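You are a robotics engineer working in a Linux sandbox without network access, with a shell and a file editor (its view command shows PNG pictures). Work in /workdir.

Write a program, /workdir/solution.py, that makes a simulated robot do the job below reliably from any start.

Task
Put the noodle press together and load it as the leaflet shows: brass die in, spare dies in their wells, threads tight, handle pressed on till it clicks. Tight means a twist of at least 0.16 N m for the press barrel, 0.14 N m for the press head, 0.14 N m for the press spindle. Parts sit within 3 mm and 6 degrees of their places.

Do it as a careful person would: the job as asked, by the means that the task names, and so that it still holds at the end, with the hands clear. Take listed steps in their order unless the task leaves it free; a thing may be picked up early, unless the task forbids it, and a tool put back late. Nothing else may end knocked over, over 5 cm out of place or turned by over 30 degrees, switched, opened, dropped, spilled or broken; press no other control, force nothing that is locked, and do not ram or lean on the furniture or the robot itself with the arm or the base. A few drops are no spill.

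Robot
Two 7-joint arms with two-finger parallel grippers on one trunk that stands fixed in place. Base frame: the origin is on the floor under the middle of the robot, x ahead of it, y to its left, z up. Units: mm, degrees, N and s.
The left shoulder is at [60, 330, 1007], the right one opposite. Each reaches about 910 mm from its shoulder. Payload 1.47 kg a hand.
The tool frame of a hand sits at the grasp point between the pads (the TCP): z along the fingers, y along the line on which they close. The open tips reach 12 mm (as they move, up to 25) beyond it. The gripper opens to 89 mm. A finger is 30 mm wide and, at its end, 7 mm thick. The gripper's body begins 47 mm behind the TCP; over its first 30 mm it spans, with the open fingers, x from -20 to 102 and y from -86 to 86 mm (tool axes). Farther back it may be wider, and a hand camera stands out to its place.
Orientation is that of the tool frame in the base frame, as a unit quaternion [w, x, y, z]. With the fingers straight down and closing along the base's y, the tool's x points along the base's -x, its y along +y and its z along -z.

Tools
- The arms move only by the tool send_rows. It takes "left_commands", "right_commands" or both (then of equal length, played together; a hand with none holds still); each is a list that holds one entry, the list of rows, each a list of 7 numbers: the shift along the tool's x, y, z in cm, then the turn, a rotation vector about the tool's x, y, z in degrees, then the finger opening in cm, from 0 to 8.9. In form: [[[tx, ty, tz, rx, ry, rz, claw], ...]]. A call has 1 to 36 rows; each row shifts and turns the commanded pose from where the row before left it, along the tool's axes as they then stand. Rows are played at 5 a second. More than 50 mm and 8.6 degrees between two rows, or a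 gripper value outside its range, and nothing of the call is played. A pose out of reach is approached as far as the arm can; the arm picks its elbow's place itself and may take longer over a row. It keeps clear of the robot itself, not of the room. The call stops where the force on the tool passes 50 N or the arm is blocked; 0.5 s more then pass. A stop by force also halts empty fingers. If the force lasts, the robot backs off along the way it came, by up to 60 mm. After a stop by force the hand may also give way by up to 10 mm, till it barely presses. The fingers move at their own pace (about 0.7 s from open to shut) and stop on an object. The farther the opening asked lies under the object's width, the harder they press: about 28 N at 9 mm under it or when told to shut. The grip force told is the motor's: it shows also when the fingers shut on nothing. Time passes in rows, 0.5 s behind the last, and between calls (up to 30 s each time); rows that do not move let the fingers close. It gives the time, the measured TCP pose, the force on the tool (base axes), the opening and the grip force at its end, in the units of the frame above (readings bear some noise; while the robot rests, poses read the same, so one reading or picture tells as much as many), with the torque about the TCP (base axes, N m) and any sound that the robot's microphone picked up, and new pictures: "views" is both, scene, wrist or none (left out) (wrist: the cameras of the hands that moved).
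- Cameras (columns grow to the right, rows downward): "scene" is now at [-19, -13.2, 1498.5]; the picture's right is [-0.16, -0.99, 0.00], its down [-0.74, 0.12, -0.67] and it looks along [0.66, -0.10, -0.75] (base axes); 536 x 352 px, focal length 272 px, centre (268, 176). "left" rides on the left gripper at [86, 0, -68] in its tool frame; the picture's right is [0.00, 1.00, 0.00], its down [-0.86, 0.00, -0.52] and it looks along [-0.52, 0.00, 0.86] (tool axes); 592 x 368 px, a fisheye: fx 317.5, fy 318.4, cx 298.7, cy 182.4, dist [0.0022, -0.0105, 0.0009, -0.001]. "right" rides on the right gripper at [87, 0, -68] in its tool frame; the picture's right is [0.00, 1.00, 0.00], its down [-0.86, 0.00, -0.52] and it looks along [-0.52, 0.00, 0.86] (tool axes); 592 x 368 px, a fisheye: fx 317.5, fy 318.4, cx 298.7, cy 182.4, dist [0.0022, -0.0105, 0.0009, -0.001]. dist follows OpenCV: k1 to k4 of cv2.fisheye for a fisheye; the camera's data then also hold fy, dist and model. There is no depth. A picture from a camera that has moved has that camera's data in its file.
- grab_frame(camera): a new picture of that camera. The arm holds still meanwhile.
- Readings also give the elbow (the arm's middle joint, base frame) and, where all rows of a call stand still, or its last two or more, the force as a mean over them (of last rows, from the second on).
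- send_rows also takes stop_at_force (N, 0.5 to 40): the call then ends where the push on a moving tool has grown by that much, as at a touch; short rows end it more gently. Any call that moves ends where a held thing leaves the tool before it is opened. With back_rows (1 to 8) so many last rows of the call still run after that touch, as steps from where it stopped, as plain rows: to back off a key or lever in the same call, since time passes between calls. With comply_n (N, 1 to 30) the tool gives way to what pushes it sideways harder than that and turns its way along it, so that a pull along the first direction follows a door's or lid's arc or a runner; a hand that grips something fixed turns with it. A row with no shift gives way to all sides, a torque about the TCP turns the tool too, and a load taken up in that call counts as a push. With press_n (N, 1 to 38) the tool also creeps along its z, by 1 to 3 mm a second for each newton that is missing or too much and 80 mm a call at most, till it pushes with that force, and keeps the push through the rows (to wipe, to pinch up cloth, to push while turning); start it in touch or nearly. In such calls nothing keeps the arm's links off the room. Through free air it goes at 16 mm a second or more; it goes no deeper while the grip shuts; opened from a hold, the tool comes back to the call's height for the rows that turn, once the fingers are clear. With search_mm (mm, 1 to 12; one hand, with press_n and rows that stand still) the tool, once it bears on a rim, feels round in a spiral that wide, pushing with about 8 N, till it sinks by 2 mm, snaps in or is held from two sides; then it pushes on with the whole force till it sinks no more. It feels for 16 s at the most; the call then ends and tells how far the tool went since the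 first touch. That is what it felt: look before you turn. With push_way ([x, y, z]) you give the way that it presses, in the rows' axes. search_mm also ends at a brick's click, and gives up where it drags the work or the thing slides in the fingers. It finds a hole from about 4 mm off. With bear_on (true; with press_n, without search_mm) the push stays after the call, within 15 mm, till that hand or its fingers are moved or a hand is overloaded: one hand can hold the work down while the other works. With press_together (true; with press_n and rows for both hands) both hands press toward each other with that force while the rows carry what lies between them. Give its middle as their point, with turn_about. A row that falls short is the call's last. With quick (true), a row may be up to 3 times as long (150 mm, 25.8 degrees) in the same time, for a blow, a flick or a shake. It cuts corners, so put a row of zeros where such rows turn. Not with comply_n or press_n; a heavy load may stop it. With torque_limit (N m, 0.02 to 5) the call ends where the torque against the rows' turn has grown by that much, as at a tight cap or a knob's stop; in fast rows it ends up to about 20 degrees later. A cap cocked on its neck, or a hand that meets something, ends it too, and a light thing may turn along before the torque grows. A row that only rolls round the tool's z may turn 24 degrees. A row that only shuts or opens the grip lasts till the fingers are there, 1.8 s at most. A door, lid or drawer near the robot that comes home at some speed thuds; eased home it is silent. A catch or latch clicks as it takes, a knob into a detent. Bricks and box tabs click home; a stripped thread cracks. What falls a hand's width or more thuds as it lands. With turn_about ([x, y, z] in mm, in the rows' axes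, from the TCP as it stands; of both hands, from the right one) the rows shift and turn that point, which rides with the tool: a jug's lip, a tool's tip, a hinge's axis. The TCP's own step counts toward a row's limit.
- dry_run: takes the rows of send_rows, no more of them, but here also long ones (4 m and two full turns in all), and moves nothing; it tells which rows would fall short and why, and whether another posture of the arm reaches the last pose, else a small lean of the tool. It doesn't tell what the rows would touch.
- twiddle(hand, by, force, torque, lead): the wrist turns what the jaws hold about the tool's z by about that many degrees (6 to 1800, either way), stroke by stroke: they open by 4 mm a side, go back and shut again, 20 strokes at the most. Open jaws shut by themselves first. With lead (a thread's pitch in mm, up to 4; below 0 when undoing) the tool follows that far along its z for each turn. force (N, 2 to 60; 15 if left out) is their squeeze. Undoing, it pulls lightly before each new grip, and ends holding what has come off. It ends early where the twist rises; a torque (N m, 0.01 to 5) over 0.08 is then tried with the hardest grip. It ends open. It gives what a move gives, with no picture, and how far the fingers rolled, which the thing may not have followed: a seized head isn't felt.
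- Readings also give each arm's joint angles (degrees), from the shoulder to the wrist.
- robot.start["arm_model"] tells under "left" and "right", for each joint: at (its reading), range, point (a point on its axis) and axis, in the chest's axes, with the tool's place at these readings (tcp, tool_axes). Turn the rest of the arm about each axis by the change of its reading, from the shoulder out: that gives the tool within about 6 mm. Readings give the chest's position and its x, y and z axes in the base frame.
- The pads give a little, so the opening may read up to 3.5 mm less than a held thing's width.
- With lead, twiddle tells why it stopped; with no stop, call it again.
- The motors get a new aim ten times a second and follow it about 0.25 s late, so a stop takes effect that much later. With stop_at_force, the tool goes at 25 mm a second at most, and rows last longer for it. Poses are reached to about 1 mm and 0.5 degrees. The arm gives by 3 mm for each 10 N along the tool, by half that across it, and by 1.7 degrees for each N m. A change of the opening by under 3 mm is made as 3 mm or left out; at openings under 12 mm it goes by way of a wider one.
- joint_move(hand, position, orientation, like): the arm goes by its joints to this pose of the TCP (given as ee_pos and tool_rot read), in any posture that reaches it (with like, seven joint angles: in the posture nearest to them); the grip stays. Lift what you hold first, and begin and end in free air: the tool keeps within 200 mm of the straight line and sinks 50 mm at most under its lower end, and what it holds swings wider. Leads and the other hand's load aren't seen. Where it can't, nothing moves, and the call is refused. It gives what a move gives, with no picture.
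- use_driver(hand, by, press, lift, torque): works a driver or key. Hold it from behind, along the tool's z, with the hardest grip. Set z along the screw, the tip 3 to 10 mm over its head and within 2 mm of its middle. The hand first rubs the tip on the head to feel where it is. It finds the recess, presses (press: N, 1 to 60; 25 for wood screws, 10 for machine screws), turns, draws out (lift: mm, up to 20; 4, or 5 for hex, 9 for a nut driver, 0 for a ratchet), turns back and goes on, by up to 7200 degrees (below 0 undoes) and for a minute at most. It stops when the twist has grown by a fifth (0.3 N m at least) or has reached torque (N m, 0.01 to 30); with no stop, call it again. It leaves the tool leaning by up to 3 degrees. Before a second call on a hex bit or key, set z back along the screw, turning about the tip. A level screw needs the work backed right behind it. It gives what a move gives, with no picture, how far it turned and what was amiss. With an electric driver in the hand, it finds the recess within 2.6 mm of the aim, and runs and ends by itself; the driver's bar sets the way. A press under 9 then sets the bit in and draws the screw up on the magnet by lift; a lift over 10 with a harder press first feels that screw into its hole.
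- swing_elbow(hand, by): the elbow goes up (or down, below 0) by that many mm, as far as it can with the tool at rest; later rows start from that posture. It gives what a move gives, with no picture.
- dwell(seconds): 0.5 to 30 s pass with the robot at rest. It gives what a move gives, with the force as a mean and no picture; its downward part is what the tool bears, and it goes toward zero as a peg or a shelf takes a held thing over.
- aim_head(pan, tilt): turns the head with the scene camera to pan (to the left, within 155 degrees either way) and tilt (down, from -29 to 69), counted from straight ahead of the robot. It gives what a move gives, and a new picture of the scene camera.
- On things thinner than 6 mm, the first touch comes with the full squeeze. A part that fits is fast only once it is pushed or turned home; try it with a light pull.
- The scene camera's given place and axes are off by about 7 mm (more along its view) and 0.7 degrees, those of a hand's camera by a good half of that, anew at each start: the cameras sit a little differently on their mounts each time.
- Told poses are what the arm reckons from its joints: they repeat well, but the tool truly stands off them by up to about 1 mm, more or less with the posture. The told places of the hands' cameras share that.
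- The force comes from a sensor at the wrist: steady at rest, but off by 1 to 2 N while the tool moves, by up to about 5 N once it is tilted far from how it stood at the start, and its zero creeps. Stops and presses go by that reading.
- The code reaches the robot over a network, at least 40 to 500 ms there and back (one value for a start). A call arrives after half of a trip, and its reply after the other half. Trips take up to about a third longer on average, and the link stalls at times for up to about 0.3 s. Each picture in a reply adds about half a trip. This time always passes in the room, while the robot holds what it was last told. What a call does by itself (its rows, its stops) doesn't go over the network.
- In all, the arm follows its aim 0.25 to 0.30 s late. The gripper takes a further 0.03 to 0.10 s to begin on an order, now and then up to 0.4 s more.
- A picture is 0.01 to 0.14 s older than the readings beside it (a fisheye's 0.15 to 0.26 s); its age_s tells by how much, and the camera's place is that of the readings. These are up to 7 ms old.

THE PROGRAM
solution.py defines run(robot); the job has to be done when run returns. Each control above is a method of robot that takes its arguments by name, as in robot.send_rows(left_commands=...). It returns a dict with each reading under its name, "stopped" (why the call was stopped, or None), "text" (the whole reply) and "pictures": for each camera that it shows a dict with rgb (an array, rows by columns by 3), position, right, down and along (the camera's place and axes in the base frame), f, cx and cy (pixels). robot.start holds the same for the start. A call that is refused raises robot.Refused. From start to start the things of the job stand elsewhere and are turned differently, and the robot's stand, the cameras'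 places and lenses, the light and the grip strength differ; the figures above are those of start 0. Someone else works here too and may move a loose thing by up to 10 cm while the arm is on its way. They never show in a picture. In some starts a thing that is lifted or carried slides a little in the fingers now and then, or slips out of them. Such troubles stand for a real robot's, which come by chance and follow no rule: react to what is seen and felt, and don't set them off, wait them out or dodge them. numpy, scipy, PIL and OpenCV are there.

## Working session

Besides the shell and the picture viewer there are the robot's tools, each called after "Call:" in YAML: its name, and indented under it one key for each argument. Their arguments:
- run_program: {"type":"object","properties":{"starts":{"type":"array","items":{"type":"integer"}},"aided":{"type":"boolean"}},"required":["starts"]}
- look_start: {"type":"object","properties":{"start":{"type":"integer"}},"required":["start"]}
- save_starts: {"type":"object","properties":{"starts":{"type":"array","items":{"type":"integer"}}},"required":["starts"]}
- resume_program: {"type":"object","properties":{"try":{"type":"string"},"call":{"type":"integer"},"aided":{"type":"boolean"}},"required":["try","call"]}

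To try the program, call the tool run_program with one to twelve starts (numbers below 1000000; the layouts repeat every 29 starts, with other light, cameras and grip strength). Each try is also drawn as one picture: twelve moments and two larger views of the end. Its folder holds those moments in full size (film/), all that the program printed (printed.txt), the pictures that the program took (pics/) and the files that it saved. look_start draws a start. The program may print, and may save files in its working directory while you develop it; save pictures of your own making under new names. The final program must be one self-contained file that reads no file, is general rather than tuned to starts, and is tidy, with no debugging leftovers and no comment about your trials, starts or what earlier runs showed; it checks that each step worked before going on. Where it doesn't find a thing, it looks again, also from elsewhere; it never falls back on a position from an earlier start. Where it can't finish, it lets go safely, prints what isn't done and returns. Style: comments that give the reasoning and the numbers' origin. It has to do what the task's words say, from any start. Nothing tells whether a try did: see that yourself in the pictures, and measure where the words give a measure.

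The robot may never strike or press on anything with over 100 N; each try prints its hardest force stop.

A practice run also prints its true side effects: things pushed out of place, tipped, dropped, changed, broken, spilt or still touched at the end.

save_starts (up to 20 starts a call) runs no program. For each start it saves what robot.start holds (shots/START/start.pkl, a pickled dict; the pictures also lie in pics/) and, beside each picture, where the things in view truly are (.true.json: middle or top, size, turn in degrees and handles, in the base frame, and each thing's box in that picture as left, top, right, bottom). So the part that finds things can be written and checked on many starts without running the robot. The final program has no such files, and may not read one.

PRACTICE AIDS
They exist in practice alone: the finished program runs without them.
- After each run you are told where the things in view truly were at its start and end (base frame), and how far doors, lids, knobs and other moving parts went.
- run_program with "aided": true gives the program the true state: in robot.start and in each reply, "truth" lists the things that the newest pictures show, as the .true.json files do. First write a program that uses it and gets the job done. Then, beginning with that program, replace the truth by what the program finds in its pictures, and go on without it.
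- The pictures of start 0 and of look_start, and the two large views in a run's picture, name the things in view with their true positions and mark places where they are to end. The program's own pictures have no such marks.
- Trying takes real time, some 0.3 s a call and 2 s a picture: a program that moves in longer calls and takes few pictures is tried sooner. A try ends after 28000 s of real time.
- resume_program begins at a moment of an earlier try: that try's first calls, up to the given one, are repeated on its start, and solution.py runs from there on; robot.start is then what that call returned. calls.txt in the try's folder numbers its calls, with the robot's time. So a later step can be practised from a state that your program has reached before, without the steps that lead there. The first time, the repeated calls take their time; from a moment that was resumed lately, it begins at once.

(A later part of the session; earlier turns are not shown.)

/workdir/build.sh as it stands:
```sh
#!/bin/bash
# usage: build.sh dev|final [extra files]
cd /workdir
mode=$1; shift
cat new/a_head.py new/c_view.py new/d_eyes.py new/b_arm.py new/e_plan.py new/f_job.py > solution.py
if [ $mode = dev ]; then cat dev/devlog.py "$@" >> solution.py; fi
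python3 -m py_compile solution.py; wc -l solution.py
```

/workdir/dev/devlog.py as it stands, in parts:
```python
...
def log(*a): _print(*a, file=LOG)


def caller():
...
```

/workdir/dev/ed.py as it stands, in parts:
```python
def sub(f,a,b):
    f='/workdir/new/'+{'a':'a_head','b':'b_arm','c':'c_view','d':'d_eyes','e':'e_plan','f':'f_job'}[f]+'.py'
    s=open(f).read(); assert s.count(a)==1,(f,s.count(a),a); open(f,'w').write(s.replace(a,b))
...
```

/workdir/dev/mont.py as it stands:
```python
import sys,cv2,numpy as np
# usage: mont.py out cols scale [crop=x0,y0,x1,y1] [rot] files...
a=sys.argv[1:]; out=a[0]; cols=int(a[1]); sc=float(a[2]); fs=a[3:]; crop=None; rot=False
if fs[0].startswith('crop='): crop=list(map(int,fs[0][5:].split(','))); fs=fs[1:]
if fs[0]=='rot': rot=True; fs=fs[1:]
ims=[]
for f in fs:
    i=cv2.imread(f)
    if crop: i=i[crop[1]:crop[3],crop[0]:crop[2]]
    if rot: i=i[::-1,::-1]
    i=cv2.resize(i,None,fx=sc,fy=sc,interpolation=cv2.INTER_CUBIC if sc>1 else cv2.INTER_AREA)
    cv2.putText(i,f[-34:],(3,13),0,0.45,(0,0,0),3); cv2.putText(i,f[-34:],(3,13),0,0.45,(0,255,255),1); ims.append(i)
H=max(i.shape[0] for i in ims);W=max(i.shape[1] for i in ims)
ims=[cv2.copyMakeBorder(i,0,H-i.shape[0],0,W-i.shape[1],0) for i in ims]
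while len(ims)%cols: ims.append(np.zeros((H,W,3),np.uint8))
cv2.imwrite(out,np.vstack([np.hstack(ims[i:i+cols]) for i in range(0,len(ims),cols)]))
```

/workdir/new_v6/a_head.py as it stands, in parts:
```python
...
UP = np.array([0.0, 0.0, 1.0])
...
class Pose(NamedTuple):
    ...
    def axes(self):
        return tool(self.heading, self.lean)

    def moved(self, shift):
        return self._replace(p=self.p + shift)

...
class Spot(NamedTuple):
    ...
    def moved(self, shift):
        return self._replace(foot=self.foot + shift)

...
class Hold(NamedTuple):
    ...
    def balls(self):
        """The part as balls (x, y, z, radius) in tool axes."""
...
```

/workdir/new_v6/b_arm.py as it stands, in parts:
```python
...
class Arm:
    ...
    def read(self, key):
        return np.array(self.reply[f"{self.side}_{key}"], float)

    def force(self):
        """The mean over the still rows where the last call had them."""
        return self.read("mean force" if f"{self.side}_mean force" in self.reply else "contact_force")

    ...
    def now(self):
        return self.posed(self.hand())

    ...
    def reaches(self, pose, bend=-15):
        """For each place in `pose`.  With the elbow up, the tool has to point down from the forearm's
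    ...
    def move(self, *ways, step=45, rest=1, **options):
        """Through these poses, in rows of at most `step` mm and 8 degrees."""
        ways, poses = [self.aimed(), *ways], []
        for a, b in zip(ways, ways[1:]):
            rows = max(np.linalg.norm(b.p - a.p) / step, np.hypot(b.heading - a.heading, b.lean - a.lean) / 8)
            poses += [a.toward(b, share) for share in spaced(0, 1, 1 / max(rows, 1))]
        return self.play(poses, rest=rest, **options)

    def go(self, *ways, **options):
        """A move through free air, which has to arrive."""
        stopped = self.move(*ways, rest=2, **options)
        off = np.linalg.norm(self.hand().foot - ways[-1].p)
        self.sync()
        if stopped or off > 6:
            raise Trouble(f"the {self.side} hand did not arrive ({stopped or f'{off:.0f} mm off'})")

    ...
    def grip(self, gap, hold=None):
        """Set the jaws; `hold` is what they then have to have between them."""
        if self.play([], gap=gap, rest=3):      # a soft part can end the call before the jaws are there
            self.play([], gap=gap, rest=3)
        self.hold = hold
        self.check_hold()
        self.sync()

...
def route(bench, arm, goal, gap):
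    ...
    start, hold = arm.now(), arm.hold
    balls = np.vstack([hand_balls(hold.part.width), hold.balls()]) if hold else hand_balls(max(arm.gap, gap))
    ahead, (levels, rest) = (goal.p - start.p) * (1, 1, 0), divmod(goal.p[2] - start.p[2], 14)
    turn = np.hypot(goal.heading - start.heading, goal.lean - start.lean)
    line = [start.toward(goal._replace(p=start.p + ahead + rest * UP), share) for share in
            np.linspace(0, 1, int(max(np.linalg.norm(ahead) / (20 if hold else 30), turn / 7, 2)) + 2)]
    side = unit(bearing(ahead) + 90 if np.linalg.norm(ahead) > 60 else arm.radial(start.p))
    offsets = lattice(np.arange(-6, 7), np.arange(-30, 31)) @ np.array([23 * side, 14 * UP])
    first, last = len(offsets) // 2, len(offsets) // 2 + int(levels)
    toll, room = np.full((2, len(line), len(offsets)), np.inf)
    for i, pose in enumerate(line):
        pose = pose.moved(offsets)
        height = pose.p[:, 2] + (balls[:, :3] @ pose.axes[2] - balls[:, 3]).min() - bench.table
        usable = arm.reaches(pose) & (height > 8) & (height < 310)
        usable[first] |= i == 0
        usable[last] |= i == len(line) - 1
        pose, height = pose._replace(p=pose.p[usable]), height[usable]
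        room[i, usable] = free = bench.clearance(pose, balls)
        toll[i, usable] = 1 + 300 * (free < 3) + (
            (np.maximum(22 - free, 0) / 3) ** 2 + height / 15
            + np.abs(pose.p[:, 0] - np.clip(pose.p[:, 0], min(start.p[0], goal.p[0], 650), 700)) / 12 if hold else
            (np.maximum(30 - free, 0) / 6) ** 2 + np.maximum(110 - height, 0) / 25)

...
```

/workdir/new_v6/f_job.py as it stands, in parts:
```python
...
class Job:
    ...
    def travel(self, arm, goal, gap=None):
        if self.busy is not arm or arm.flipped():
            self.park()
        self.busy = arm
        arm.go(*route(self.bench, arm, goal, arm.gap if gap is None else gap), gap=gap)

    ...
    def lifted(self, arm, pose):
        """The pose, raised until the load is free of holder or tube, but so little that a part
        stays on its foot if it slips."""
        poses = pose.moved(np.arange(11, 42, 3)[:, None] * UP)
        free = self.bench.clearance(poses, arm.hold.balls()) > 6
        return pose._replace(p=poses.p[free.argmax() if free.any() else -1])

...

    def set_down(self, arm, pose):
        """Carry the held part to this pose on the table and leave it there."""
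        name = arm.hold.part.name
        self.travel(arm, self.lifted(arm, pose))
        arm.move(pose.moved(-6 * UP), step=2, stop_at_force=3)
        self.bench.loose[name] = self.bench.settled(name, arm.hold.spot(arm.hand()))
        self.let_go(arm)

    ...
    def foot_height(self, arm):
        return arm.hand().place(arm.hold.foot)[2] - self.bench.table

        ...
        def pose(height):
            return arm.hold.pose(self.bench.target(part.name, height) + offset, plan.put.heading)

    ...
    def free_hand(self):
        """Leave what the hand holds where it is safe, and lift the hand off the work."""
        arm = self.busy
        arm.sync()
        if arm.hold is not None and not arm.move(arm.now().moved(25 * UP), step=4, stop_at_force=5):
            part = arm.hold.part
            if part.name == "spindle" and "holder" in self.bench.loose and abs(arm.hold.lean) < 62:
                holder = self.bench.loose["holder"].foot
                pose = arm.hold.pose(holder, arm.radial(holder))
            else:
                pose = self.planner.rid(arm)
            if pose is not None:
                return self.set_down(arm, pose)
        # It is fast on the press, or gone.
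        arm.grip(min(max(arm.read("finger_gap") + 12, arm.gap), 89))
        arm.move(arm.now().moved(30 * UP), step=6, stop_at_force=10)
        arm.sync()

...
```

Call:
resume_program:
  try: "068_start214"
  call: 77

```text
start 214: the program ran to its end; ended at 145 s after 0 calls; force stops 0; side effects: noodle barrel is still touched; picture: runs/071_start214/film.png
truly, at the start (base frame, mm): noodle press stand middle [684.0, -53.0, 765.0], turned -80.0 degrees; brass die middle [625.0, 107.0, 744.0], turned -113.0 degrees; dough roll middle [616.0, -209.0, 757.0], turned -100.0 degrees; press piston middle [727.0, -251.0, 747.0], turned -83.0 degrees; silver die middle [590.0, -305.0, 744.0], turned -110.0 degrees; black die middle [588.0, 227.0, 744.0], turned -113.0 degrees; press barrel middle [756.0, 294.0, 780.0], turned -119.0 degrees; press head middle [758.0, 171.0, 751.0], turned -75.0 degrees; press spindle middle [765.0, -365.0, 773.0], turned -90.0 degrees; press handle middle [817.0, -248.0, 745.0], turned -62.0 degrees
truly, at the end (base frame, mm): noodle press stand middle [684.0, -53.0, 765.0], turned -80.0 degrees; brass die middle [684.0, -53.0, 796.0], turned -123.0 degrees; dough roll middle [616.0, -209.0, 757.0], turned -100.0 degrees; press piston middle [727.0, -251.0, 747.0], turned -83.0 degrees; silver die middle [590.0, -305.0, 744.0], turned -110.0 degrees; black die middle [588.0, 227.0, 744.0], turned -113.0 degrees; press barrel middle [617.0, 361.0, 780.0], turned -114.0 degrees; press head middle [758.0, 171.0, 751.0], turned -75.0 degrees; press spindle middle [765.0, -365.0, 773.0], turned -90.0 degrees; press handle middle [817.0, -248.0, 745.0], turned -62.0 degrees
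t: 145.2
left_ee_pos: [600.6, 359.5, 829.6]
left_tool_rot: [-0.005, 0.993, 0.025, 0.114]
left_contact_force: [-0.1, 0.0, 0.3]
left_torque: [0.05, 0.12, 0.01]
left_finger_gap: 53.6
left_finger_force: 27.8
left_joint angles: [-29.9, 19.4, 26.8, 123.5, -18.3, 27.0, 12.9]
left_elbow: [193.8, 380.0, 1268.1]
right_ee_pos: [539.2, -419.4, 974.7]
right_tool_rot: [0.0, 0.985, -0.003, 0.173]
right_contact_force: [0.0, -0.2, 0.1]
right_torque: [0.04, 0.03, -0.01]
right_finger_gap: 60.0
right_finger_force: 0.1
right_joint angles: [42.8, -15.4, -52.6, 132.2, -13.8, 38.2, -1.1]
right_elbow: [54.0, -392.9, 1298.0]
left joints allow a turn about the tool's z of: [220.0, -220.0]
chest position: [-0.0, 0.1, 1007.0]
chest axes: [[1.0, 0.0, 0.0], [0.0, 1.0, 0.0], [0.0, 0.0, 1.0]]
head pan, tilt: [-3.0, 48.1]
stopped in row 2 (left hand): the force on the tool changed by as much as was asked; the commanded pose now lies on the row's line, as far along as the tool got
{'stopped': "stopped in row 2 (left hand): the force on the tool changed by as much as was asked; the commanded pose now lies on the row's line, as far along as the tool got", 'left_ee_pos': [600.6, 359.5, 829.6], 'left_tool_rot': [-0.005, 0.993, 0.025, 0.114], 'left_contact_force': [-0.1, 0.0, 0.3], 'left_torque': [0.05, 0.12, 0.01], 'left_finger_gap': 53.6, 'left_finger_force': 27.8, 'left_joint angles': [-29.9, 19.4, 26.8, 123.5, -18.3, 27.0, 12.9], 'left_elbow': [193.8, 380.0, 1268.1], "left joints allow a turn about the tool's z of": [220.0, -220.0]}
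```

```bash
cd /workdir; grep -h ' slide ' runs/0[3-6]*/log.txt | grep -v 'by\[ *0.0 *0.0 *0.0\]' | grep -v 'by\[ *-\?0.0 *-\?0.0 *-\?0.0\]' | cut -c1-130 | head -70; grep -h ' slide ' runs/0[3-6]*/log.txt | wc -l; cat dev/real.py
```

```text
* v034_r_fetch_dough slide lk0.43 by[-1.2 -0.0  3.4] err[-1.7 -0.9 -3.3]
* v055_r_fetch_head slide lk0.55 by[-0.6  0.0  1.4] err[-0.0 -0.8 -2.0]
* v034_r_fetch_dough slide lk0.20 by[ 0.4  0.0 -1.9] err[0.1 0.5 2.2]
* v069_r_fetch_spindle slide lk0.36 by[ 0.8  0.0 -1.5] err[0.4 0.1 1.7]
* v054_r_fetch_handle slide lk0.63 by[-1.2  0.0  1.8] err[ 0.0 -1.1 -2.1] tilt 0/0 way 79/-101.0
* v086_l_fetch_black_die slide lk0.36 by[0.8 0.0 2.3] err[ 1.6 -3.6 -2.0]
* v034_r_fetch_dough slide lk0.16 by[ 0.7 -0.0 -4.0] err[-0.1  0.3  3.2]
* v039_l_fetch_barrel slide lk0.53 by[-1.0  0.0  1.6] err[0.5 0.2 2.4]
* v075_r_fetch_silver_die slide lk0.55 by[-0.7  0.0 -1.9] err[ 0.0 -2.1  1.8]
* v068_r_fetch_handle slide lk0.53 by[-1.6  0.0  2.4] err[ 1.3 -0.6 -3.0] tilt 0/0 way -253/-76.0
* v049_l_fetch_barrel slide lk0.33 by[-2.5  0.0  8.8] err[7.1 2.3 5.2]
* v135_l_fetch_spindle slide lk0.56 by[-2.1  0.0  2.0] err[-1.8 -1.4 -1.2]
* v029_l_fetch_barrel slide lk0.54 by[-3.6  0.0 12.8] err[-0.0  0.4  3.5]
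* v079_r_fetch_piston slide lk0.68 by[-0.8  0.0  4.6] err[-0.2 -0.4 -0.6]
* v068_l_fetch_black_die slide lk0.31 by[ 5.8  0.0 17.1] err[  0.3  -0.4 -19.0]
* v071_l_fetch_barrel slide lk0.43 by[-3.0  0.0  6.4] err[-1.0 -0.2 -1.1]
* v104_r_fetch_spindle slide lk0.60 by[-7.0 -0.0  6.5] err[-0.6  0.1 -6.5]
* v181_r_fetch_silver_die slide lk0.11 by[1.9 0.0 5.6] err[0.7 0.5 0.6]
* v049_l_fetch_barrel slide lk0.21 by[-4.5  0.0 15.7] err[4.8 0.8 5.3]
* v101_r_fetch_dough slide lk0.25 by[-0.5  0.0  3.0] err[-0.8  0.4 -1.0] tilt 1/179 way 25/-165.0
503
import glob,re,sys
n=0
for f in sorted(glob.glob('/workdir/runs/*/log.txt')):
    if f.split('/')[3][:3] < (sys.argv[1] if len(sys.argv)>1 else '000'): continue
    L=open(f).read().split('\n'); n+=1
    for i,l in enumerate(L):
        if l.startswith('!! Trouble') and ('is not in the' in l and 'hand' in l or 'left the tool' in l) and not any('INJECT' in x for x in L[max(0,i-3):i]):
            m=next((x for x in L[i:i+14] if 'TRUTH MOVED' in x),'')
            prev=next(x for x in L[i-1::-1] if x.startswith(' ') and not x.startswith('  '))
            print(f.split('/')[3],l[12:50],'|',prev[:28],'|',m[15:])
print(n)
```

Call:
resume_program:
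  try: "068_start214"
  call: 103

```text
start 214: the program ran to its end; ended at 211 s after 0 calls; force stops 0; side effects: none; picture: runs/072_start214/film.png
truly, at the start (base frame, mm): noodle press stand middle [684.0, -53.0, 765.0], turned -80.0 degrees; brass die middle [625.0, 107.0, 744.0], turned -113.0 degrees; dough roll middle [616.0, -209.0, 757.0], turned -100.0 degrees; press piston middle [727.0, -251.0, 747.0], turned -83.0 degrees; silver die middle [590.0, -305.0, 744.0], turned -110.0 degrees; black die middle [588.0, 227.0, 744.0], turned -113.0 degrees; press barrel middle [756.0, 294.0, 780.0], turned -119.0 degrees; press head middle [758.0, 171.0, 751.0], turned -75.0 degrees; press spindle middle [765.0, -365.0, 773.0], turned -90.0 degrees; press handle middle [817.0, -248.0, 745.0], turned -62.0 degrees
truly, at the end (base frame, mm): noodle press stand middle [684.0, -53.0, 765.0], turned -80.0 degrees; brass die middle [684.0, -54.0, 796.0], turned -125.0 degrees; dough roll middle [616.0, -209.0, 757.0], turned -100.0 degrees; press piston middle [727.0, -251.0, 747.0], turned -83.0 degrees; silver die middle [590.0, -305.0, 744.0], turned -110.0 degrees; black die middle [588.0, 227.0, 744.0], turned -113.0 degrees; press barrel middle [671.0, 81.0, 780.0], turned -100.0 degrees; press head middle [758.0, 171.0, 751.0], turned -75.0 degrees; press spindle middle [765.0, -365.0, 773.0], turned -90.0 degrees; press handle middle [817.0, -248.0, 745.0], turned -62.0 degrees
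taken
{'stopped': None, 'left_ee_pos': [666.3, 549.4, 886.4], 'left_tool_rot': [0.029, 0.95, -0.302, 0.076], 'left_contact_force': [0.8, -0.8, 0.3], 'left_torque': [0.12, 0.12, 0.0], 'left_finger_gap': 60.0, 'left_finger_force': 0.0, 'left_joint angles': [-28.8, 35.0, 8.5, 83.4, 3.8, 57.3, -59.2], 'left_elbow': [248.0, 425.0, 1217.1]}
```

```bash
cd /workdir; for f in $(grep -lE 'barrel slide.*by\[ *-[2-4]\.[0-9] +-?0.0 +(8.8|12.8|15.7|6.4)' runs/0[3-6]*/log.txt); do echo == $f; grep -E -B4 -A12 'barrel slide.*by\[ *-[2-4]\.[0-9] +-?0.0 +(8.8|12.8|15.7|6.4)' $f | cut -c1-170; done; python3 dev/mont.py /tmp/m.png 3 1 runs/068_start214/pics/{122,124,126,151,153,155}_left.png
```

```text
== runs/036_start31/log.txt
 pick<fetch t254 l n9 h5 l16 d[0.0 0.1 0.4] F[-0.3  0.3  0.2] Tz-0.01 g70.5/0  
 pick<fetch t256 l n0 h5 l16 d[0.1 0.1 0.2] F[-0.3  0.4  0.1] Tz-0.02 g54.0/28  
* v048_l_pick_barrel locate lk0.54 err[ 0.5 -0.4 -0.4]
 pick<fetch t257 l n2 h5 l16 d[ 0.2 -0.1 -0.2] F[-0.1  0.4 -1.4] Tz-0.02 g54.0/28 foot10.8  
* v049_l_fetch_barrel slide lk0.33 by[-2.5  0.0  8.8] err[7.1 2.3 5.2]
* v049_l_fetch_barrel refit lk0.59 err[-0.4 -1.2 -0.4]
 lower<engage t265 l n1 h19 l16 d[1.1 0.2 1.6] F[-0.1  2.2  4.2] Tz-0.01 g53.2/28 foot66.6  
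 lower<engage t266 l n1 h19 l16 d[-0.1 -0.2  1.2] F[-0.3  2.5  5.7] Tz-0.02 g53.2/28 foot66.2  
 lower<engage t267 l n1 h19 l16 d[-0.2 -0.4  1.2] F[-1.3  3.1  7.3] Tz-0.01 g53.2/27 foot66.2  
 lower<engage t269 l n9 h19 l16 d[0.0 0.0 0.0] F[-0.4  0.9 -0.6] Tz-0.04 g53.2/28 foot65.9  the force on the tool changed by as much as was a 
 lower<engage t270 l n1 h19 l15 d[-0.9 -0.5  1.4] F[-1.1 -0.1  2.0] Tz-0.04 g53.2/27 foot66.4  
 lower<engage t271 l n1 h19 l16 d[0.0 0.7 1.0] F[-1.1  0.6  3.2] Tz-0.04 g53.2/28 foot66.0  
 lower<engage t272 l n1 h19 l16 d[0.2 0.9 1.0] F[-2.0  2.0  4.5] Tz-0.02 g53.2/27 foot66.0  
 lower<engage t274 l n8 h19 l16 d[0.0 0.0 0.0] F[-0.2  1.0  1.8] Tz0.01 g53.2/27 foot65.9  the force on the tool changed by as much as was a 
 lower<engage t275 l n1 h18 l16 d[ 0.4 -1.1  1.0] F[0.6 0.6 0.1] Tz-0.02 g53.2/27 foot66.1  
 lower<engage t276 l n1 h19 l16 d[ 0.3 -0.7  1.1] F[ 1.2 -0.5  2.8] Tz0.00 g53.2/27 foot66.1  
 lower<engage t277 l n1 h19 l16 d[-0.0 -0.7  1.0] F[ 1.4 -0.7  3.8] Tz-0.04 g53.2/27 foot66.1  
== runs/036_start33/log.txt
 pick<fetch t130 l n0 h-10 l16 d[-0.4  0.5  0.4] F[-0.3  0.4  1.4] Tz0.00 g54.0/28  
* v028_l_pick_barrel locate lk0.56 err[0.2 0.1 0.2]
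 pick<fetch t132 l n2 h-10 l16 d[ 0.1 -0.1 -0.8] F[ 0.2 -0.1 -1.3] Tz0.00 g54.0/28 foot10.2  
## INJECT barrel at 16/17 foot [691.0 -53.6 809.8] rel [-0.4 -0.3 74.6] 
* v029_l_fetch_barrel slide lk0.54 by[-3.6  0.0 12.8] err[-0.0  0.4  3.5]
* v029_l_fetch_barrel refit lk0.57 err[0.7 0.8 0.2]
 lower<engage t141 l n1 h19 l16 d[ 0.0 -0.1 -1.4] F[ 0.3  0.1 -1.4] Tz-0.01 g53.2/27 foot63.6  
 lower<engage t142 l n1 h19 l16 d[ 0.3 -0.3  0.3] F[ 0.2  0.4 -1.4] Tz-0.02 g53.2/27 foot65.3  
 lower<engage t143 l n1 h19 l16 d[ 0.4 -0.3  0.4] F[ 0.3  0.4 -1.5] Tz-0.01 g53.2/27 foot65.4  
 lower<engage t144 l n1 h19 l16 d[-0.7  0.6 -0.2] F[ 0.1  0.2 -1.3] Tz0.00 g53.2/27 foot64.8  
 lower<engage t146 l n9 h19 l16 d[0.0 0.0 0.0] F[0.3 0.3 0.4] Tz-0.01 g53.2/27 foot61.8  the force on the tool changed by as much as was a 
 lower<engage t147 l n1 h19 l16 d[-0.3 -0.4 -0.5] F[ 0.3  0.2 -1.4] Tz0.00 g53.2/26 foot64.5  
 lower<engage t149 l n1 h19 l16 d[-0.1  0.5 -0.0] F[ 0.3  0.3 -1.4] Tz-0.01 g53.2/27 foot65.0  
 lower<engage t150 l n9 h19 l16 d[0.0 0.0 0.0] F[0.2 0.6 0.0] Tz0.01 g53.2/27 foot63.4  the force on the tool changed by as much as was a 
 lower<engage t152 l n1 h19 l16 d[-0.1 -0.4 -1.6] F[ 0.6  1.6 -1.4] Tz0.01 g53.2/27 foot63.4  
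 lower<engage t153 l n1 h19 l16 d[-0.1 -0.1  1.2] F[ 0.1  0.1 -1.3] Tz-0.01 g53.2/27 foot66.2  
 lower<engage t154 l n1 h19 l16 d[ 0.1  0.2 -0.7] F[ 0.0  0.1 -1.3] Tz0.00 g53.2/28 foot64.3  
== runs/054_start36/log.txt
 pick<fetch t358 l n9 h-4 l25 d[ 0.1 -0.0 -0.1] F[0.5 0.6 0.3] Tz-0.04 g69.9/0  
 pick<fetch t359 l n0 h-4 l25 d[0.1 0.0 0.0] F[0.5 0.5 0.4] Tz-0.04 g53.1/28  
* v070_l_pick_barrel locate lk0.62 err[-0.3  0.0  0.1]
 pick<fetch t361 l n2 h-4 l25 d[ 0.1 -0.2  0.3] F[ 0.6  0.5 -1.2] Tz-0.03 g53.1/28 foot11.3  
* v071_l_fetch_barrel slide lk0.43 by[-3.0  0.0  6.4] err[-1.0 -0.2 -1.1]
* v071_l_fetch_barrel refit lk0.52 err[-0.8 -0.4  0.1]
 lower<engage t368 l n2 h10 l25 d[0.1 0.3 0.2] F[ 0.7  0.3 -1.4] Tz-0.01 g52.8/27 foot65.2  
 lower<engage t370 l n9 h11 l25 d[0.0 0.0 0.0] F[ 0.5  0.3 -0.2] Tz-0.03 g52.8/28 foot57.1  the force on the tool changed by as much as was a 
 engage<screw_on t371 l n1 h11 l25 d[-0.1 -0.0  1.5] F[-0.6  1.6  1.8] Tz-0.01 g52.8/27 foot57.1  
 turn<engage t374 l n12 h-70 l25 d[ 0.2 -0.5  1.5] F[ 1.5 -2.1  2.1] Tz-0.07 g52.8/28 foot56.4  
 engage<screw_on t376 l n4 h-70 l25 d[ 0.0 -0.0 -5.0] F[ 4.0 -3.6 -2.8] Tz-0.07 g52.8/27 foot56.4  
 engage<screw_on t376 l n1 h-70 l25 d[0.0 0.0 0.0] F[ 1.8 -2.4  2.4] Tz-0.06 g52.8/28 foot56.4  
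 let_go<engage t379 l n0 h-70 l25 d[0.1 0.0 0.1] F[ 0.6 -0.0  0.5] Tz-0.06 g65.5/0 foot56.5  
 let_go<engage t381 l n4 h-70 l25 d[-0.1  0.6 -1.1] F[0.5 0.1 0.4] Tz-0.05 g65.5/0  
* plan barrel left lean25 tilt0 take0 foot[-31.3   0.0  72.1] put[729.2 -52.7 871.7] h10 l25 sw80 real430
* v072_l_screw_on_barrel refit lk0.60 err[-0.9 -0.6  0.1]
 screw_on t388 l n11 h11 l25 d[0.4 0.6 0.1] F[0.8 0.4 0.0] Tz0.00 g65.5/0  
== runs/056_start51/log.txt
 pick<fetch t284 l n0 h0 l16 d[0.1 0.0 0.4] F[-0.4  0.0  0.1] Tz0.02 g54.0/28  
* v048_l_pick_barrel locate lk0.59 err[-0.3  0.4 -0.2]
 pick<fetch t286 l n2 h0 l16 d[-0.4 -0.2 -0.4] F[-0.2  0.1 -1.6] Tz0.02 g54.0/28 foot10.6  
## INJECT barrel at 2/18 foot [673.7 223.8 757.5] rel [-12.1 288.9  22.7] 
* v049_l_fetch_barrel slide lk0.21 by[-4.5  0.0 15.7] err[4.8 0.8 5.3]
* v049_l_fetch_barrel refit lk0.56 err[-0.3  0.3 -0.2]
 lower<engage t295 l n1 h9 l16 d[-0.6  0.7  1.1] F[-0.1  0.2 -0.3] Tz0.04 g53.6/27 foot66.1  
 lower<engage t296 l n1 h8 l16 d[ 0.1 -0.7  0.8] F[-0.8 -0.4  1.4] Tz0.05 g53.6/28 foot65.8  
 lower<engage t297 l n1 h8 l16 d[-0.1 -0.4  0.8] F[-1.3 -1.0  2.8] Tz0.04 g53.6/28 foot65.8  
 lower<engage t299 l n9 h8 l16 d[0.0 0.0 0.0] F[-0.7 -0.3  0.3] Tz0.01 g53.6/28 foot65.7  the force on the tool changed by as much as was a 
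 lower<engage t300 l n1 h8 l16 d[-0.0  0.7 -0.8] F[-0.4  0.0 -1.2] Tz0.02 g53.3/27 foot64.3  
 lower<engage t301 l n1 h8 l16 d[ 0.1 -0.2 -0.1] F[ 0.0 -0.1 -1.9] Tz0.03 g53.3/27 foot64.8  
 lower<engage t303 l n8 h8 l16 d[0.0 0.0 0.0] F[0.2 0.3 0.0] Tz0.02 g53.3/26 foot64.3  the force on the tool changed by as much as was a 
 lower<engage t304 l n1 h9 l16 d[ 0.5 -0.3  0.2] F[ 1.7 -0.9 -1.8] Tz0.02 g53.3/26 foot65.2  
 lower<engage t306 l n1 h8 l16 d[ 0.0 -0.4  0.1] F[ 2.3 -2.1 -1.7] Tz0.03 g53.3/26 foot65.2  
 lower<engage t307 l n9 h8 l16 d[0.0 0.0 0.0] F[ 0.3 -0.3  0.3] Tz0.02 g53.3/26 foot65.2  the force on the tool changed by as much as was a 
 lower<engage t309 l n1 h8 l15 d[-1.3  0.7 -0.6] F[-0.1 -0.3 -1.3] Tz0.02 g53.3/27 foot64.3  
```

View /tmp/m.png

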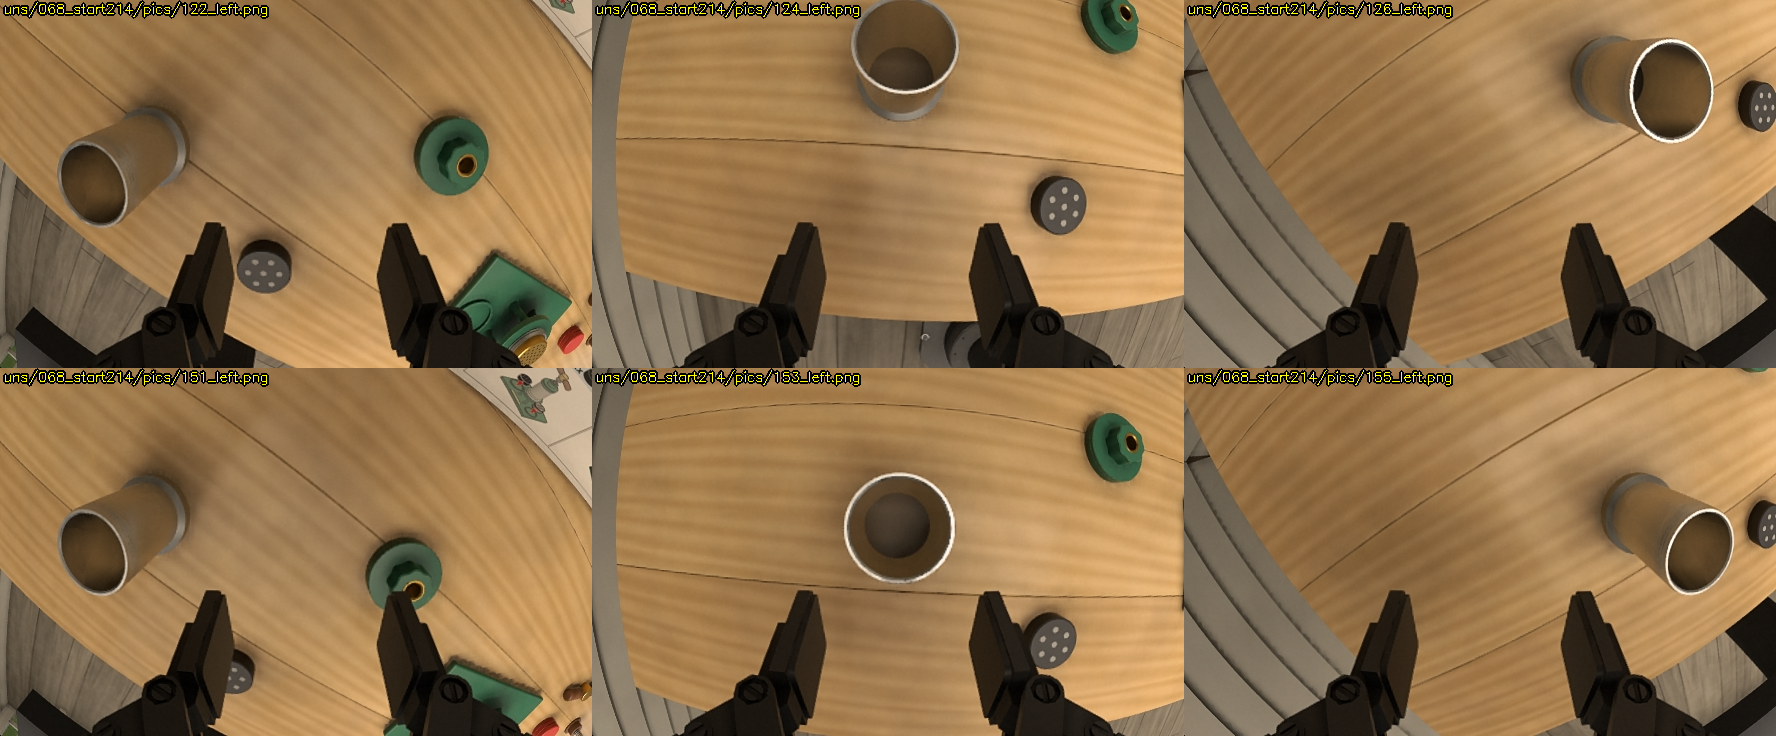

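```bash
cd /workdir; cat dev/ed.py; cat dev/x2.py; ls dev; python3 - <<'E'
exec(open('dev/ed.py').read())
sub('b', '''    first, last = len(offsets) // 2, len(offsets) // 2 + int(levels)
''', '''    first, last = len(offsets) // 2, len(offsets) // 2 + int(levels)

    def heights(pose):
        return pose.p[..., 2] + (balls[:, :3] @ pose.axes[2] - balls[:, 3]).min() - bench.table

    lowest = max(min(heights(start), heights(goal)) - 7, 8) if hold else 8    # a load dips below neither end
''')
sub('b', '''        height = pose.p[:, 2] + (balls[:, :3] @ pose.axes[2] - balls[:, 3]).min() - bench.table
        usable = arm.reaches(pose) & (height > 8) & (height < 310)
''', '''        height = heights(pose)
        usable = arm.reaches(pose) & (height > lowest) & (height < 310)
''')
sub('f', '''    def set_down(self, arm, pose):
        """Carry the held part to this pose on the table and leave it there."""
        name = arm.hold.part.name
        self.travel(arm, self.lifted(arm, pose))
''', '''    def set_down(self, arm, pose, slack=0):
        """Carry the held part to this pose on the table and leave it there.  It may hang lower by `slack`."""
        name = arm.hold.part.name
        self.travel(arm, self.lifted(arm, pose).moved(slack * UP))
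''')
sub('f', '''        if arm.hold is not None and not arm.move(arm.now().moved(25 * UP), step=4, stop_at_force=5):
''', '''        pull = 5 + np.clip(arm.force()[2], 0, 30)   # a push that ends counts as a change of force, too
        if arm.hold is not None and not arm.move(arm.now().moved(25 * UP), step=4, stop_at_force=pull):
''')
sub('f', '''                return self.set_down(arm, pose)
        # It is fast''', '''                return self.set_down(arm, pose, 20)     # the pads are long enough for such a slide
        # It is fast''')
E
git diff --stat 2>/dev/null; diff new_v6/b_arm.py new/b_arm.py; diff new_v6/f_job.py new/f_job.py
```

```text
def sub(f,a,b):
    f='/workdir/new/'+{'a':'a_head','b':'b_arm','c':'c_view','d':'d_eyes','e':'e_plan','f':'f_job'}[f]+'.py'
    s=open(f).read(); assert s.count(a)==1,(f,s.count(a),a); open(f,'w').write(s.replace(a,b))
def between(f,a,z,b):
    """replace from the start of a up to (not including) z"""
    f='/workdir/new/'+{'a':'a_head','b':'b_arm','c':'c_view','d':'d_eyes','e':'e_plan','f':'f_job'}[f]+'.py'
    s=open(f).read(); assert s.count(a)==1,(f,s.count(a),a); i=s.index(a); j=s.index(z,i) if z else len(s); open(f,'w').write(s[:i]+b+s[j:])

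# ======== fault injection (practice only): lets a carried part go at a random row ========
_RNG = [None]
_DROPS = {}
P_DROP = 0.45
_travel = Job.travel


def _travel_drop(self, arm, goal, gap=None):
    if _RNG[0] is None:
        _RNG[0] = np.random.default_rng(int(abs(self.robot.start["left_ee_pos"][0]) * 1000))
    rng = _RNG[0]
    who = caller()[0]
    if arm.hold is None or _DROPS.get(arm.hold.part.name, 0) >= 1 or "fetch" not in who or "stand_up" in who:
        return _travel(self, arm, goal, gap)
    name = arm.hold.part.name
    _DROPS[name] = 1
    if rng.random() > P_DROP:
        return _travel(self, arm, goal, gap)
    ways = route(self.bench, arm, goal, arm.gap)
    k = int(rng.integers(1, len(ways) + 1))
    hold, shut = arm.hold, arm.gap
    poses, before = [], arm.aimed()
    for b in ways[:k + 1]:
        rows = max(np.linalg.norm(b.p - before.p) / 45, np.hypot(b.heading - before.heading, b.lean - before.lean) / 8)
        poses += [before.toward(b, s) for s in spaced(0, 1, 1 / max(rows, 1))]
        before = b
    rows, (p, axes) = [], arm.aim
    for i, pose in enumerate(poses):
        shift, turn = np.round(axes.T @ (pose.p - p), 1), np.round(rotvec(axes.T @ pose.axes), 2)
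        rows.append([*(shift / 10).tolist(), *turn.tolist(), float(shut if i < len(poses) - 1 else hold.part.width + 6) / 10])
        p, axes = p + axes @ shift, axes @ turned(turn)
    rows += [[0.0] * 6 + [float(hold.part.width + 6) / 10]] * 3 + [[0.0] * 6 + [float(shut) / 10]] * 3
    for first in range(0, len(rows), 36):
        arm.take(self.robot.send_rows(**{f"{arm.side}_commands": [rows[first:first + 36]]}))
    arm.sync()
    log(f"## INJECT {name} at {k}/{len(ways)} foot {hold.spot(arm.hand()).foot} rel {self.bench.stand.local(hold.spot(arm.hand()).foot)} {arm.reply.get('heard') or ''}")
    arm.check_hold()
    return _travel(self, arm, goal, gap)


Job.travel = _travel_drop
case.py
cases.pkl
core.py
devlog.py
ed.py
errs.py
ex1.py
ex10.py
ex2.py
ex3.py
ex4.py
ex5.py
ex6.py
ex7.py
ex8.py
ex9.py
geo1.py
geo2.py
geo3.py
geo4.py
geo5.py
layouts.pkl
lib.py
lib0.py
lib1.py
log.txt
m0.pkl
m1.pkl
mont.py
mount24r.npy
mounts.pkl
plan_test.py
real.py
sum.py
t1.py
t10.py
t11.py
t12.py
t13.py
t14.py
t15.py
t16.py
t17.py
t18.py
t19.py
t2.py
t20.py
t21.py
t22.py
t23.py
t24.py
t25.py
t26.py
t27.py
t28.py
t29.py
t3.py
t30.py
t31.py
t32.py
t4.py
t5.py
t6.py
t7.py
t8.py
t9.py
vis0.py
x1.py
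x2.py
x3.py
x4.py
x5.py
177a178,182
> 
>     def heights(pose):
>         return pose.p[..., 2] + (balls[:, :3] @ pose.axes[2] - balls[:, 3]).min() - bench.table
> 
>     lowest = max(min(heights(start), heights(goal)) - 7, 8) if hold else 8    # a load dips below neither end
181,182c186,187
<         height = pose.p[:, 2] + (balls[:, :3] @ pose.axes[2] - balls[:, 3]).min() - bench.table
<         usable = arm.reaches(pose) & (height > 8) & (height < 310)
---
>         height = heights(pose)
>         usable = arm.reaches(pose) & (height > lowest) & (height < 310)
162,163c162,163
<     def set_down(self, arm, pose):
<         """Carry the held part to this pose on the table and leave it there."""
---
>     def set_down(self, arm, pose, slack=0):
>         """Carry the held part to this pose on the table and leave it there.  It may hang lower by `slack`."""
165c165
<         self.travel(arm, self.lifted(arm, pose))
---
>         self.travel(arm, self.lifted(arm, pose).moved(slack * UP))
444c444,445
<         if arm.hold is not None and not arm.move(arm.now().moved(25 * UP), step=4, stop_at_force=5):
---
>         pull = 5 + np.clip(arm.force()[2], 0, 30)   # a push that ends counts as a change of force, too
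>         if arm.hold is not None and not arm.move(arm.now().moved(25 * UP), step=4, stop_at_force=pull):
452c453
<                 return self.set_down(arm, pose)
---
>                 return self.set_down(arm, pose, 20)     # the pads are long enough for such a slide
```

```bash
cd /workdir; head -40 dev/x3.py; echo ....; head -20 dev/x1.py; cat > dev/x6.py <<'E'

# ======== fault injection (practice only): the part sits lower in the jaws than the program believes ========
_RNG = [None]
_SLID = {}
_travel = Job.travel
MOST = {"barrel": (19, 24), "spindle": (6, 15), "head": (4, 11), "handle": (4, 11), "piston": (3, 8), "dough": (5, 14)}


def _travel_slide(self, arm, goal, gap=None):
    if _RNG[0] is None:
        _RNG[0] = np.random.default_rng(int(abs(self.robot.start["left_ee_pos"][0]) * 1000))
    rng, who = _RNG[0], caller()[0]
    if arm.hold is None or arm.hold.part.name in _SLID or "fetch" not in who or "stand_up" in who:
        return _travel(self, arm, goal, gap)
    name = arm.hold.part.name
    _SLID[name] = 1
    by = rng.uniform(*MOST.get(name, (3, 9)))
    hold, shut, top = arm.hold, arm.gap, arm.now()
    down = self.foot_height(arm)
    arm.move(top.moved(-down * UP), step=5)
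    arm.grip(hold.part.width + 8)
    arm.move(top.moved((by - down) * UP), step=5)
    arm.grip(shut, hold)
    arm.go(top.moved(by * UP), step=10)
    log(f"## INJECT slide {name} by {by:.1f}")
    return _travel(self, arm, goal, gap)


Job.travel = _travel_slide
E
./build.sh dev dev/x6.py
```

```text
def bend(arm,pose):
    z=pose.axes[:,2]; w=pose.p-247*z-arm.shoulder
    off=w-(w@z)[...,None]*z; w=w-76*off/np.linalg.norm(off,axis=-1,keepdims=True)
    d=np.linalg.norm(w,axis=-1); a,b=300,351
    dip=np.arccos(np.clip((d*d+b*b-a*a)/(2*b*d),-1,1))-np.arcsin(w[...,2]/d)+np.radians(12.7)
    h=w[...,:2]/np.linalg.norm(w[...,:2],axis=-1,keepdims=True)
    return np.degrees(np.arcsin(-(h@z[:2])*np.sin(dip)-z[2]*np.cos(dip))), np.degrees(np.arcsin(np.cross(h,z[:2])))
def run(robot):
    j=Job(robot)
    for arm in j.arms: arm.unwind(j.home(arm))
    for ahead, aside in ((0, 0), (-40, 50), (0, -40)):
        for arm in sorted(j.arms, key=lambda arm: arm is not j.busy):
            for y, lean in ((50, 50), (160, 36), (270, 50), (380, 36))[::1 if arm is j.busy else -1]:
                place = j.bench.point(600 + ahead, arm.sign * (y + aside) - 50, 280)
                j.travel(arm, Pose(place, 0.0, lean), gap=60)
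                _print(arm.side, place, lean, arm.read("joint angles"), np.array(bend(arm,arm.now())))
    arm=j.busy
    for x in (550,650,750):
        for lean in (20,30,40,50):
            j.travel(arm,Pose(j.bench.point(x,arm.sign*480,130),0.0,lean))
            _print(arm.side, x, lean, arm.read("joint angles"), np.array(bend(arm,arm.now())))
....


def run(robot):
    j = Job(robot)
    for arm in j.arms: arm.unwind(j.home(arm))
    j.get_ready()
    for name in ("handle", "brass die", "piston", "black die", "silver die"):
        try:
            j.examine(name)
            s = j.bench.loose[name]
            j.bench.loose[name] = j.bench.settled(name, Spot.at(s.foot, s.way, 180))
            for k in range(3):
                j.stand_up(PARTS[name])
                j.examine(name)
                s = j.bench.loose[name]
                if s.tilt < 1: break
                if name == "handle" and s.tilt < 100: j.bench.loose[name] = resting(name, s.place(10 * UP) * (1, 1, 0) + j.bench.point(0, 0), s.way + 90, 90)
        except (Trouble, robot.Refused) as e:
            print(name, e); j.free_hand(); j.survey()
1985 solution.py
```

Call:
run_program:
  starts: [55,56,57]
  aided: true

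```text
start 55: the program ran to its end; ended at 1140 s after 624 calls; force stops 0; side effects: none; picture: runs/073_start55/film.png
truly, at the start (base frame, mm): noodle press stand middle [745.0, -44.0, 765.0], turned -84.0 degrees; brass die middle [541.0, 38.0, 744.0], turned -126.0 degrees; dough roll middle [625.0, -112.0, 757.0], turned -101.0 degrees; press piston middle [592.0, -412.0, 747.0], turned -97.0 degrees; silver die middle [550.0, -249.0, 744.0], turned -52.0 degrees; black die middle [543.0, 125.0, 744.0], turned -106.0 degrees; press barrel middle [702.0, 243.0, 780.0], turned -98.0 degrees; press head middle [679.0, 119.0, 751.0], turned -79.0 degrees; press spindle middle [765.0, -365.0, 773.0], turned -90.0 degrees; press handle middle [767.0, -253.0, 745.0], turned -69.0 degrees
truly, at the end (base frame, mm): noodle press stand middle [745.0, -44.0, 765.0], turned -84.0 degrees; silver die middle [741.0, -114.0, 757.0], turned -46.0 degrees; black die middle [727.0, 24.0, 757.0], turned -110.0 degrees; press barrel middle [745.0, -44.0, 833.0], turned -71.0 degrees; press head middle [745.0, -44.0, 885.0], turned -42.0 degrees; press spindle middle [745.0, -44.0, 911.0], turned -95.0 degrees; press handle middle [745.0, -44.0, 947.0], turned -11.0 degrees
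Trouble: the handle has not clicked.
Trouble: the handle has not clicked.
The press is assembled and loaded.

start 56: the program ran to its end; ended at 1071 s after 503 calls; force stops 0; side effects: none; picture: runs/073_start56/film.png
truly, at the start (base frame, mm): noodle press stand middle [692.0, -51.0, 765.0], turned -70.0 degrees; brass die middle [542.0, 7.0, 744.0], turned -79.0 degrees; dough roll middle [711.0, -256.0, 757.0], turned -89.0 degrees; press piston middle [622.0, -285.0, 747.0], turned -96.0 degrees; silver die middle [545.0, -261.0, 744.0], turned -70.0 degrees; black die middle [555.0, 83.0, 744.0], turned -72.0 degrees; press barrel middle [712.0, 281.0, 780.0], turned -119.0 degrees; press head middle [842.0, 108.0, 751.0], turned -120.0 degrees; press spindle middle [765.0, -365.0, 773.0], turned -90.0 degrees; press handle middle [851.0, -211.0, 745.0], turned -104.0 degrees
truly, at the end (base frame, mm): noodle press stand middle [692.0, -51.0, 765.0], turned -71.0 degrees; silver die middle [704.0, -122.0, 757.0], turned -61.0 degrees; black die middle [658.0, 11.0, 757.0], turned -72.0 degrees; press barrel middle [692.0, -51.0, 833.0], turned -95.0 degrees; press head middle [692.0, -51.0, 885.0], turned -66.0 degrees; press spindle middle [692.0, -51.0, 911.0], turned -57.0 degrees; press handle middle [692.0, -51.0, 947.0], turned -153.0 degrees
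The press is assembled and loaded.

start 57: the program ran to its end; ended at 1359 s after 688 calls; force stops 0; side effects: none; picture: runs/073_start57/film.png
truly, at the start (base frame, mm): noodle press stand middle [702.0, -49.0, 765.0], turned -90.0 degrees; brass die middle [566.0, 112.0, 744.0], turned -63.0 degrees; dough roll middle [579.0, -161.0, 757.0], turned -95.0 degrees; press piston middle [575.0, -368.0, 747.0], turned -81.0 degrees; silver die middle [706.0, -340.0, 744.0], turned -113.0 degrees; black die middle [609.0, 210.0, 744.0], turned -95.0 degrees; press barrel middle [727.0, 285.0, 780.0], turned -75.0 degrees; press head middle [834.0, 99.0, 751.0], turned -116.0 degrees; press spindle middle [765.0, -365.0, 773.0], turned -90.0 degrees; press handle middle [839.0, -226.0, 745.0], turned -89.0 degrees
truly, at the end (base frame, mm): noodle press stand middle [702.0, -49.0, 765.0], turned -90.0 degrees; silver die middle [690.0, -119.0, 757.0], turned -140.0 degrees; black die middle [690.0, 22.0, 757.0], turned -106.0 degrees; press barrel middle [702.0, -49.0, 833.0], turned -59.0 degrees; press head middle [702.0, -49.0, 885.0], turned -62.0 degrees; press spindle middle [702.0, -49.0, 911.0], turned -165.0 degrees; press handle middle [702.0, -49.0, 947.0], turned -171.0 degrees
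Trouble: the brass die is not in the left hand.
Trouble: the spindle's thread does not catch.
Trouble: the silver die is not in the right hand.
The press is assembled and loaded.
```

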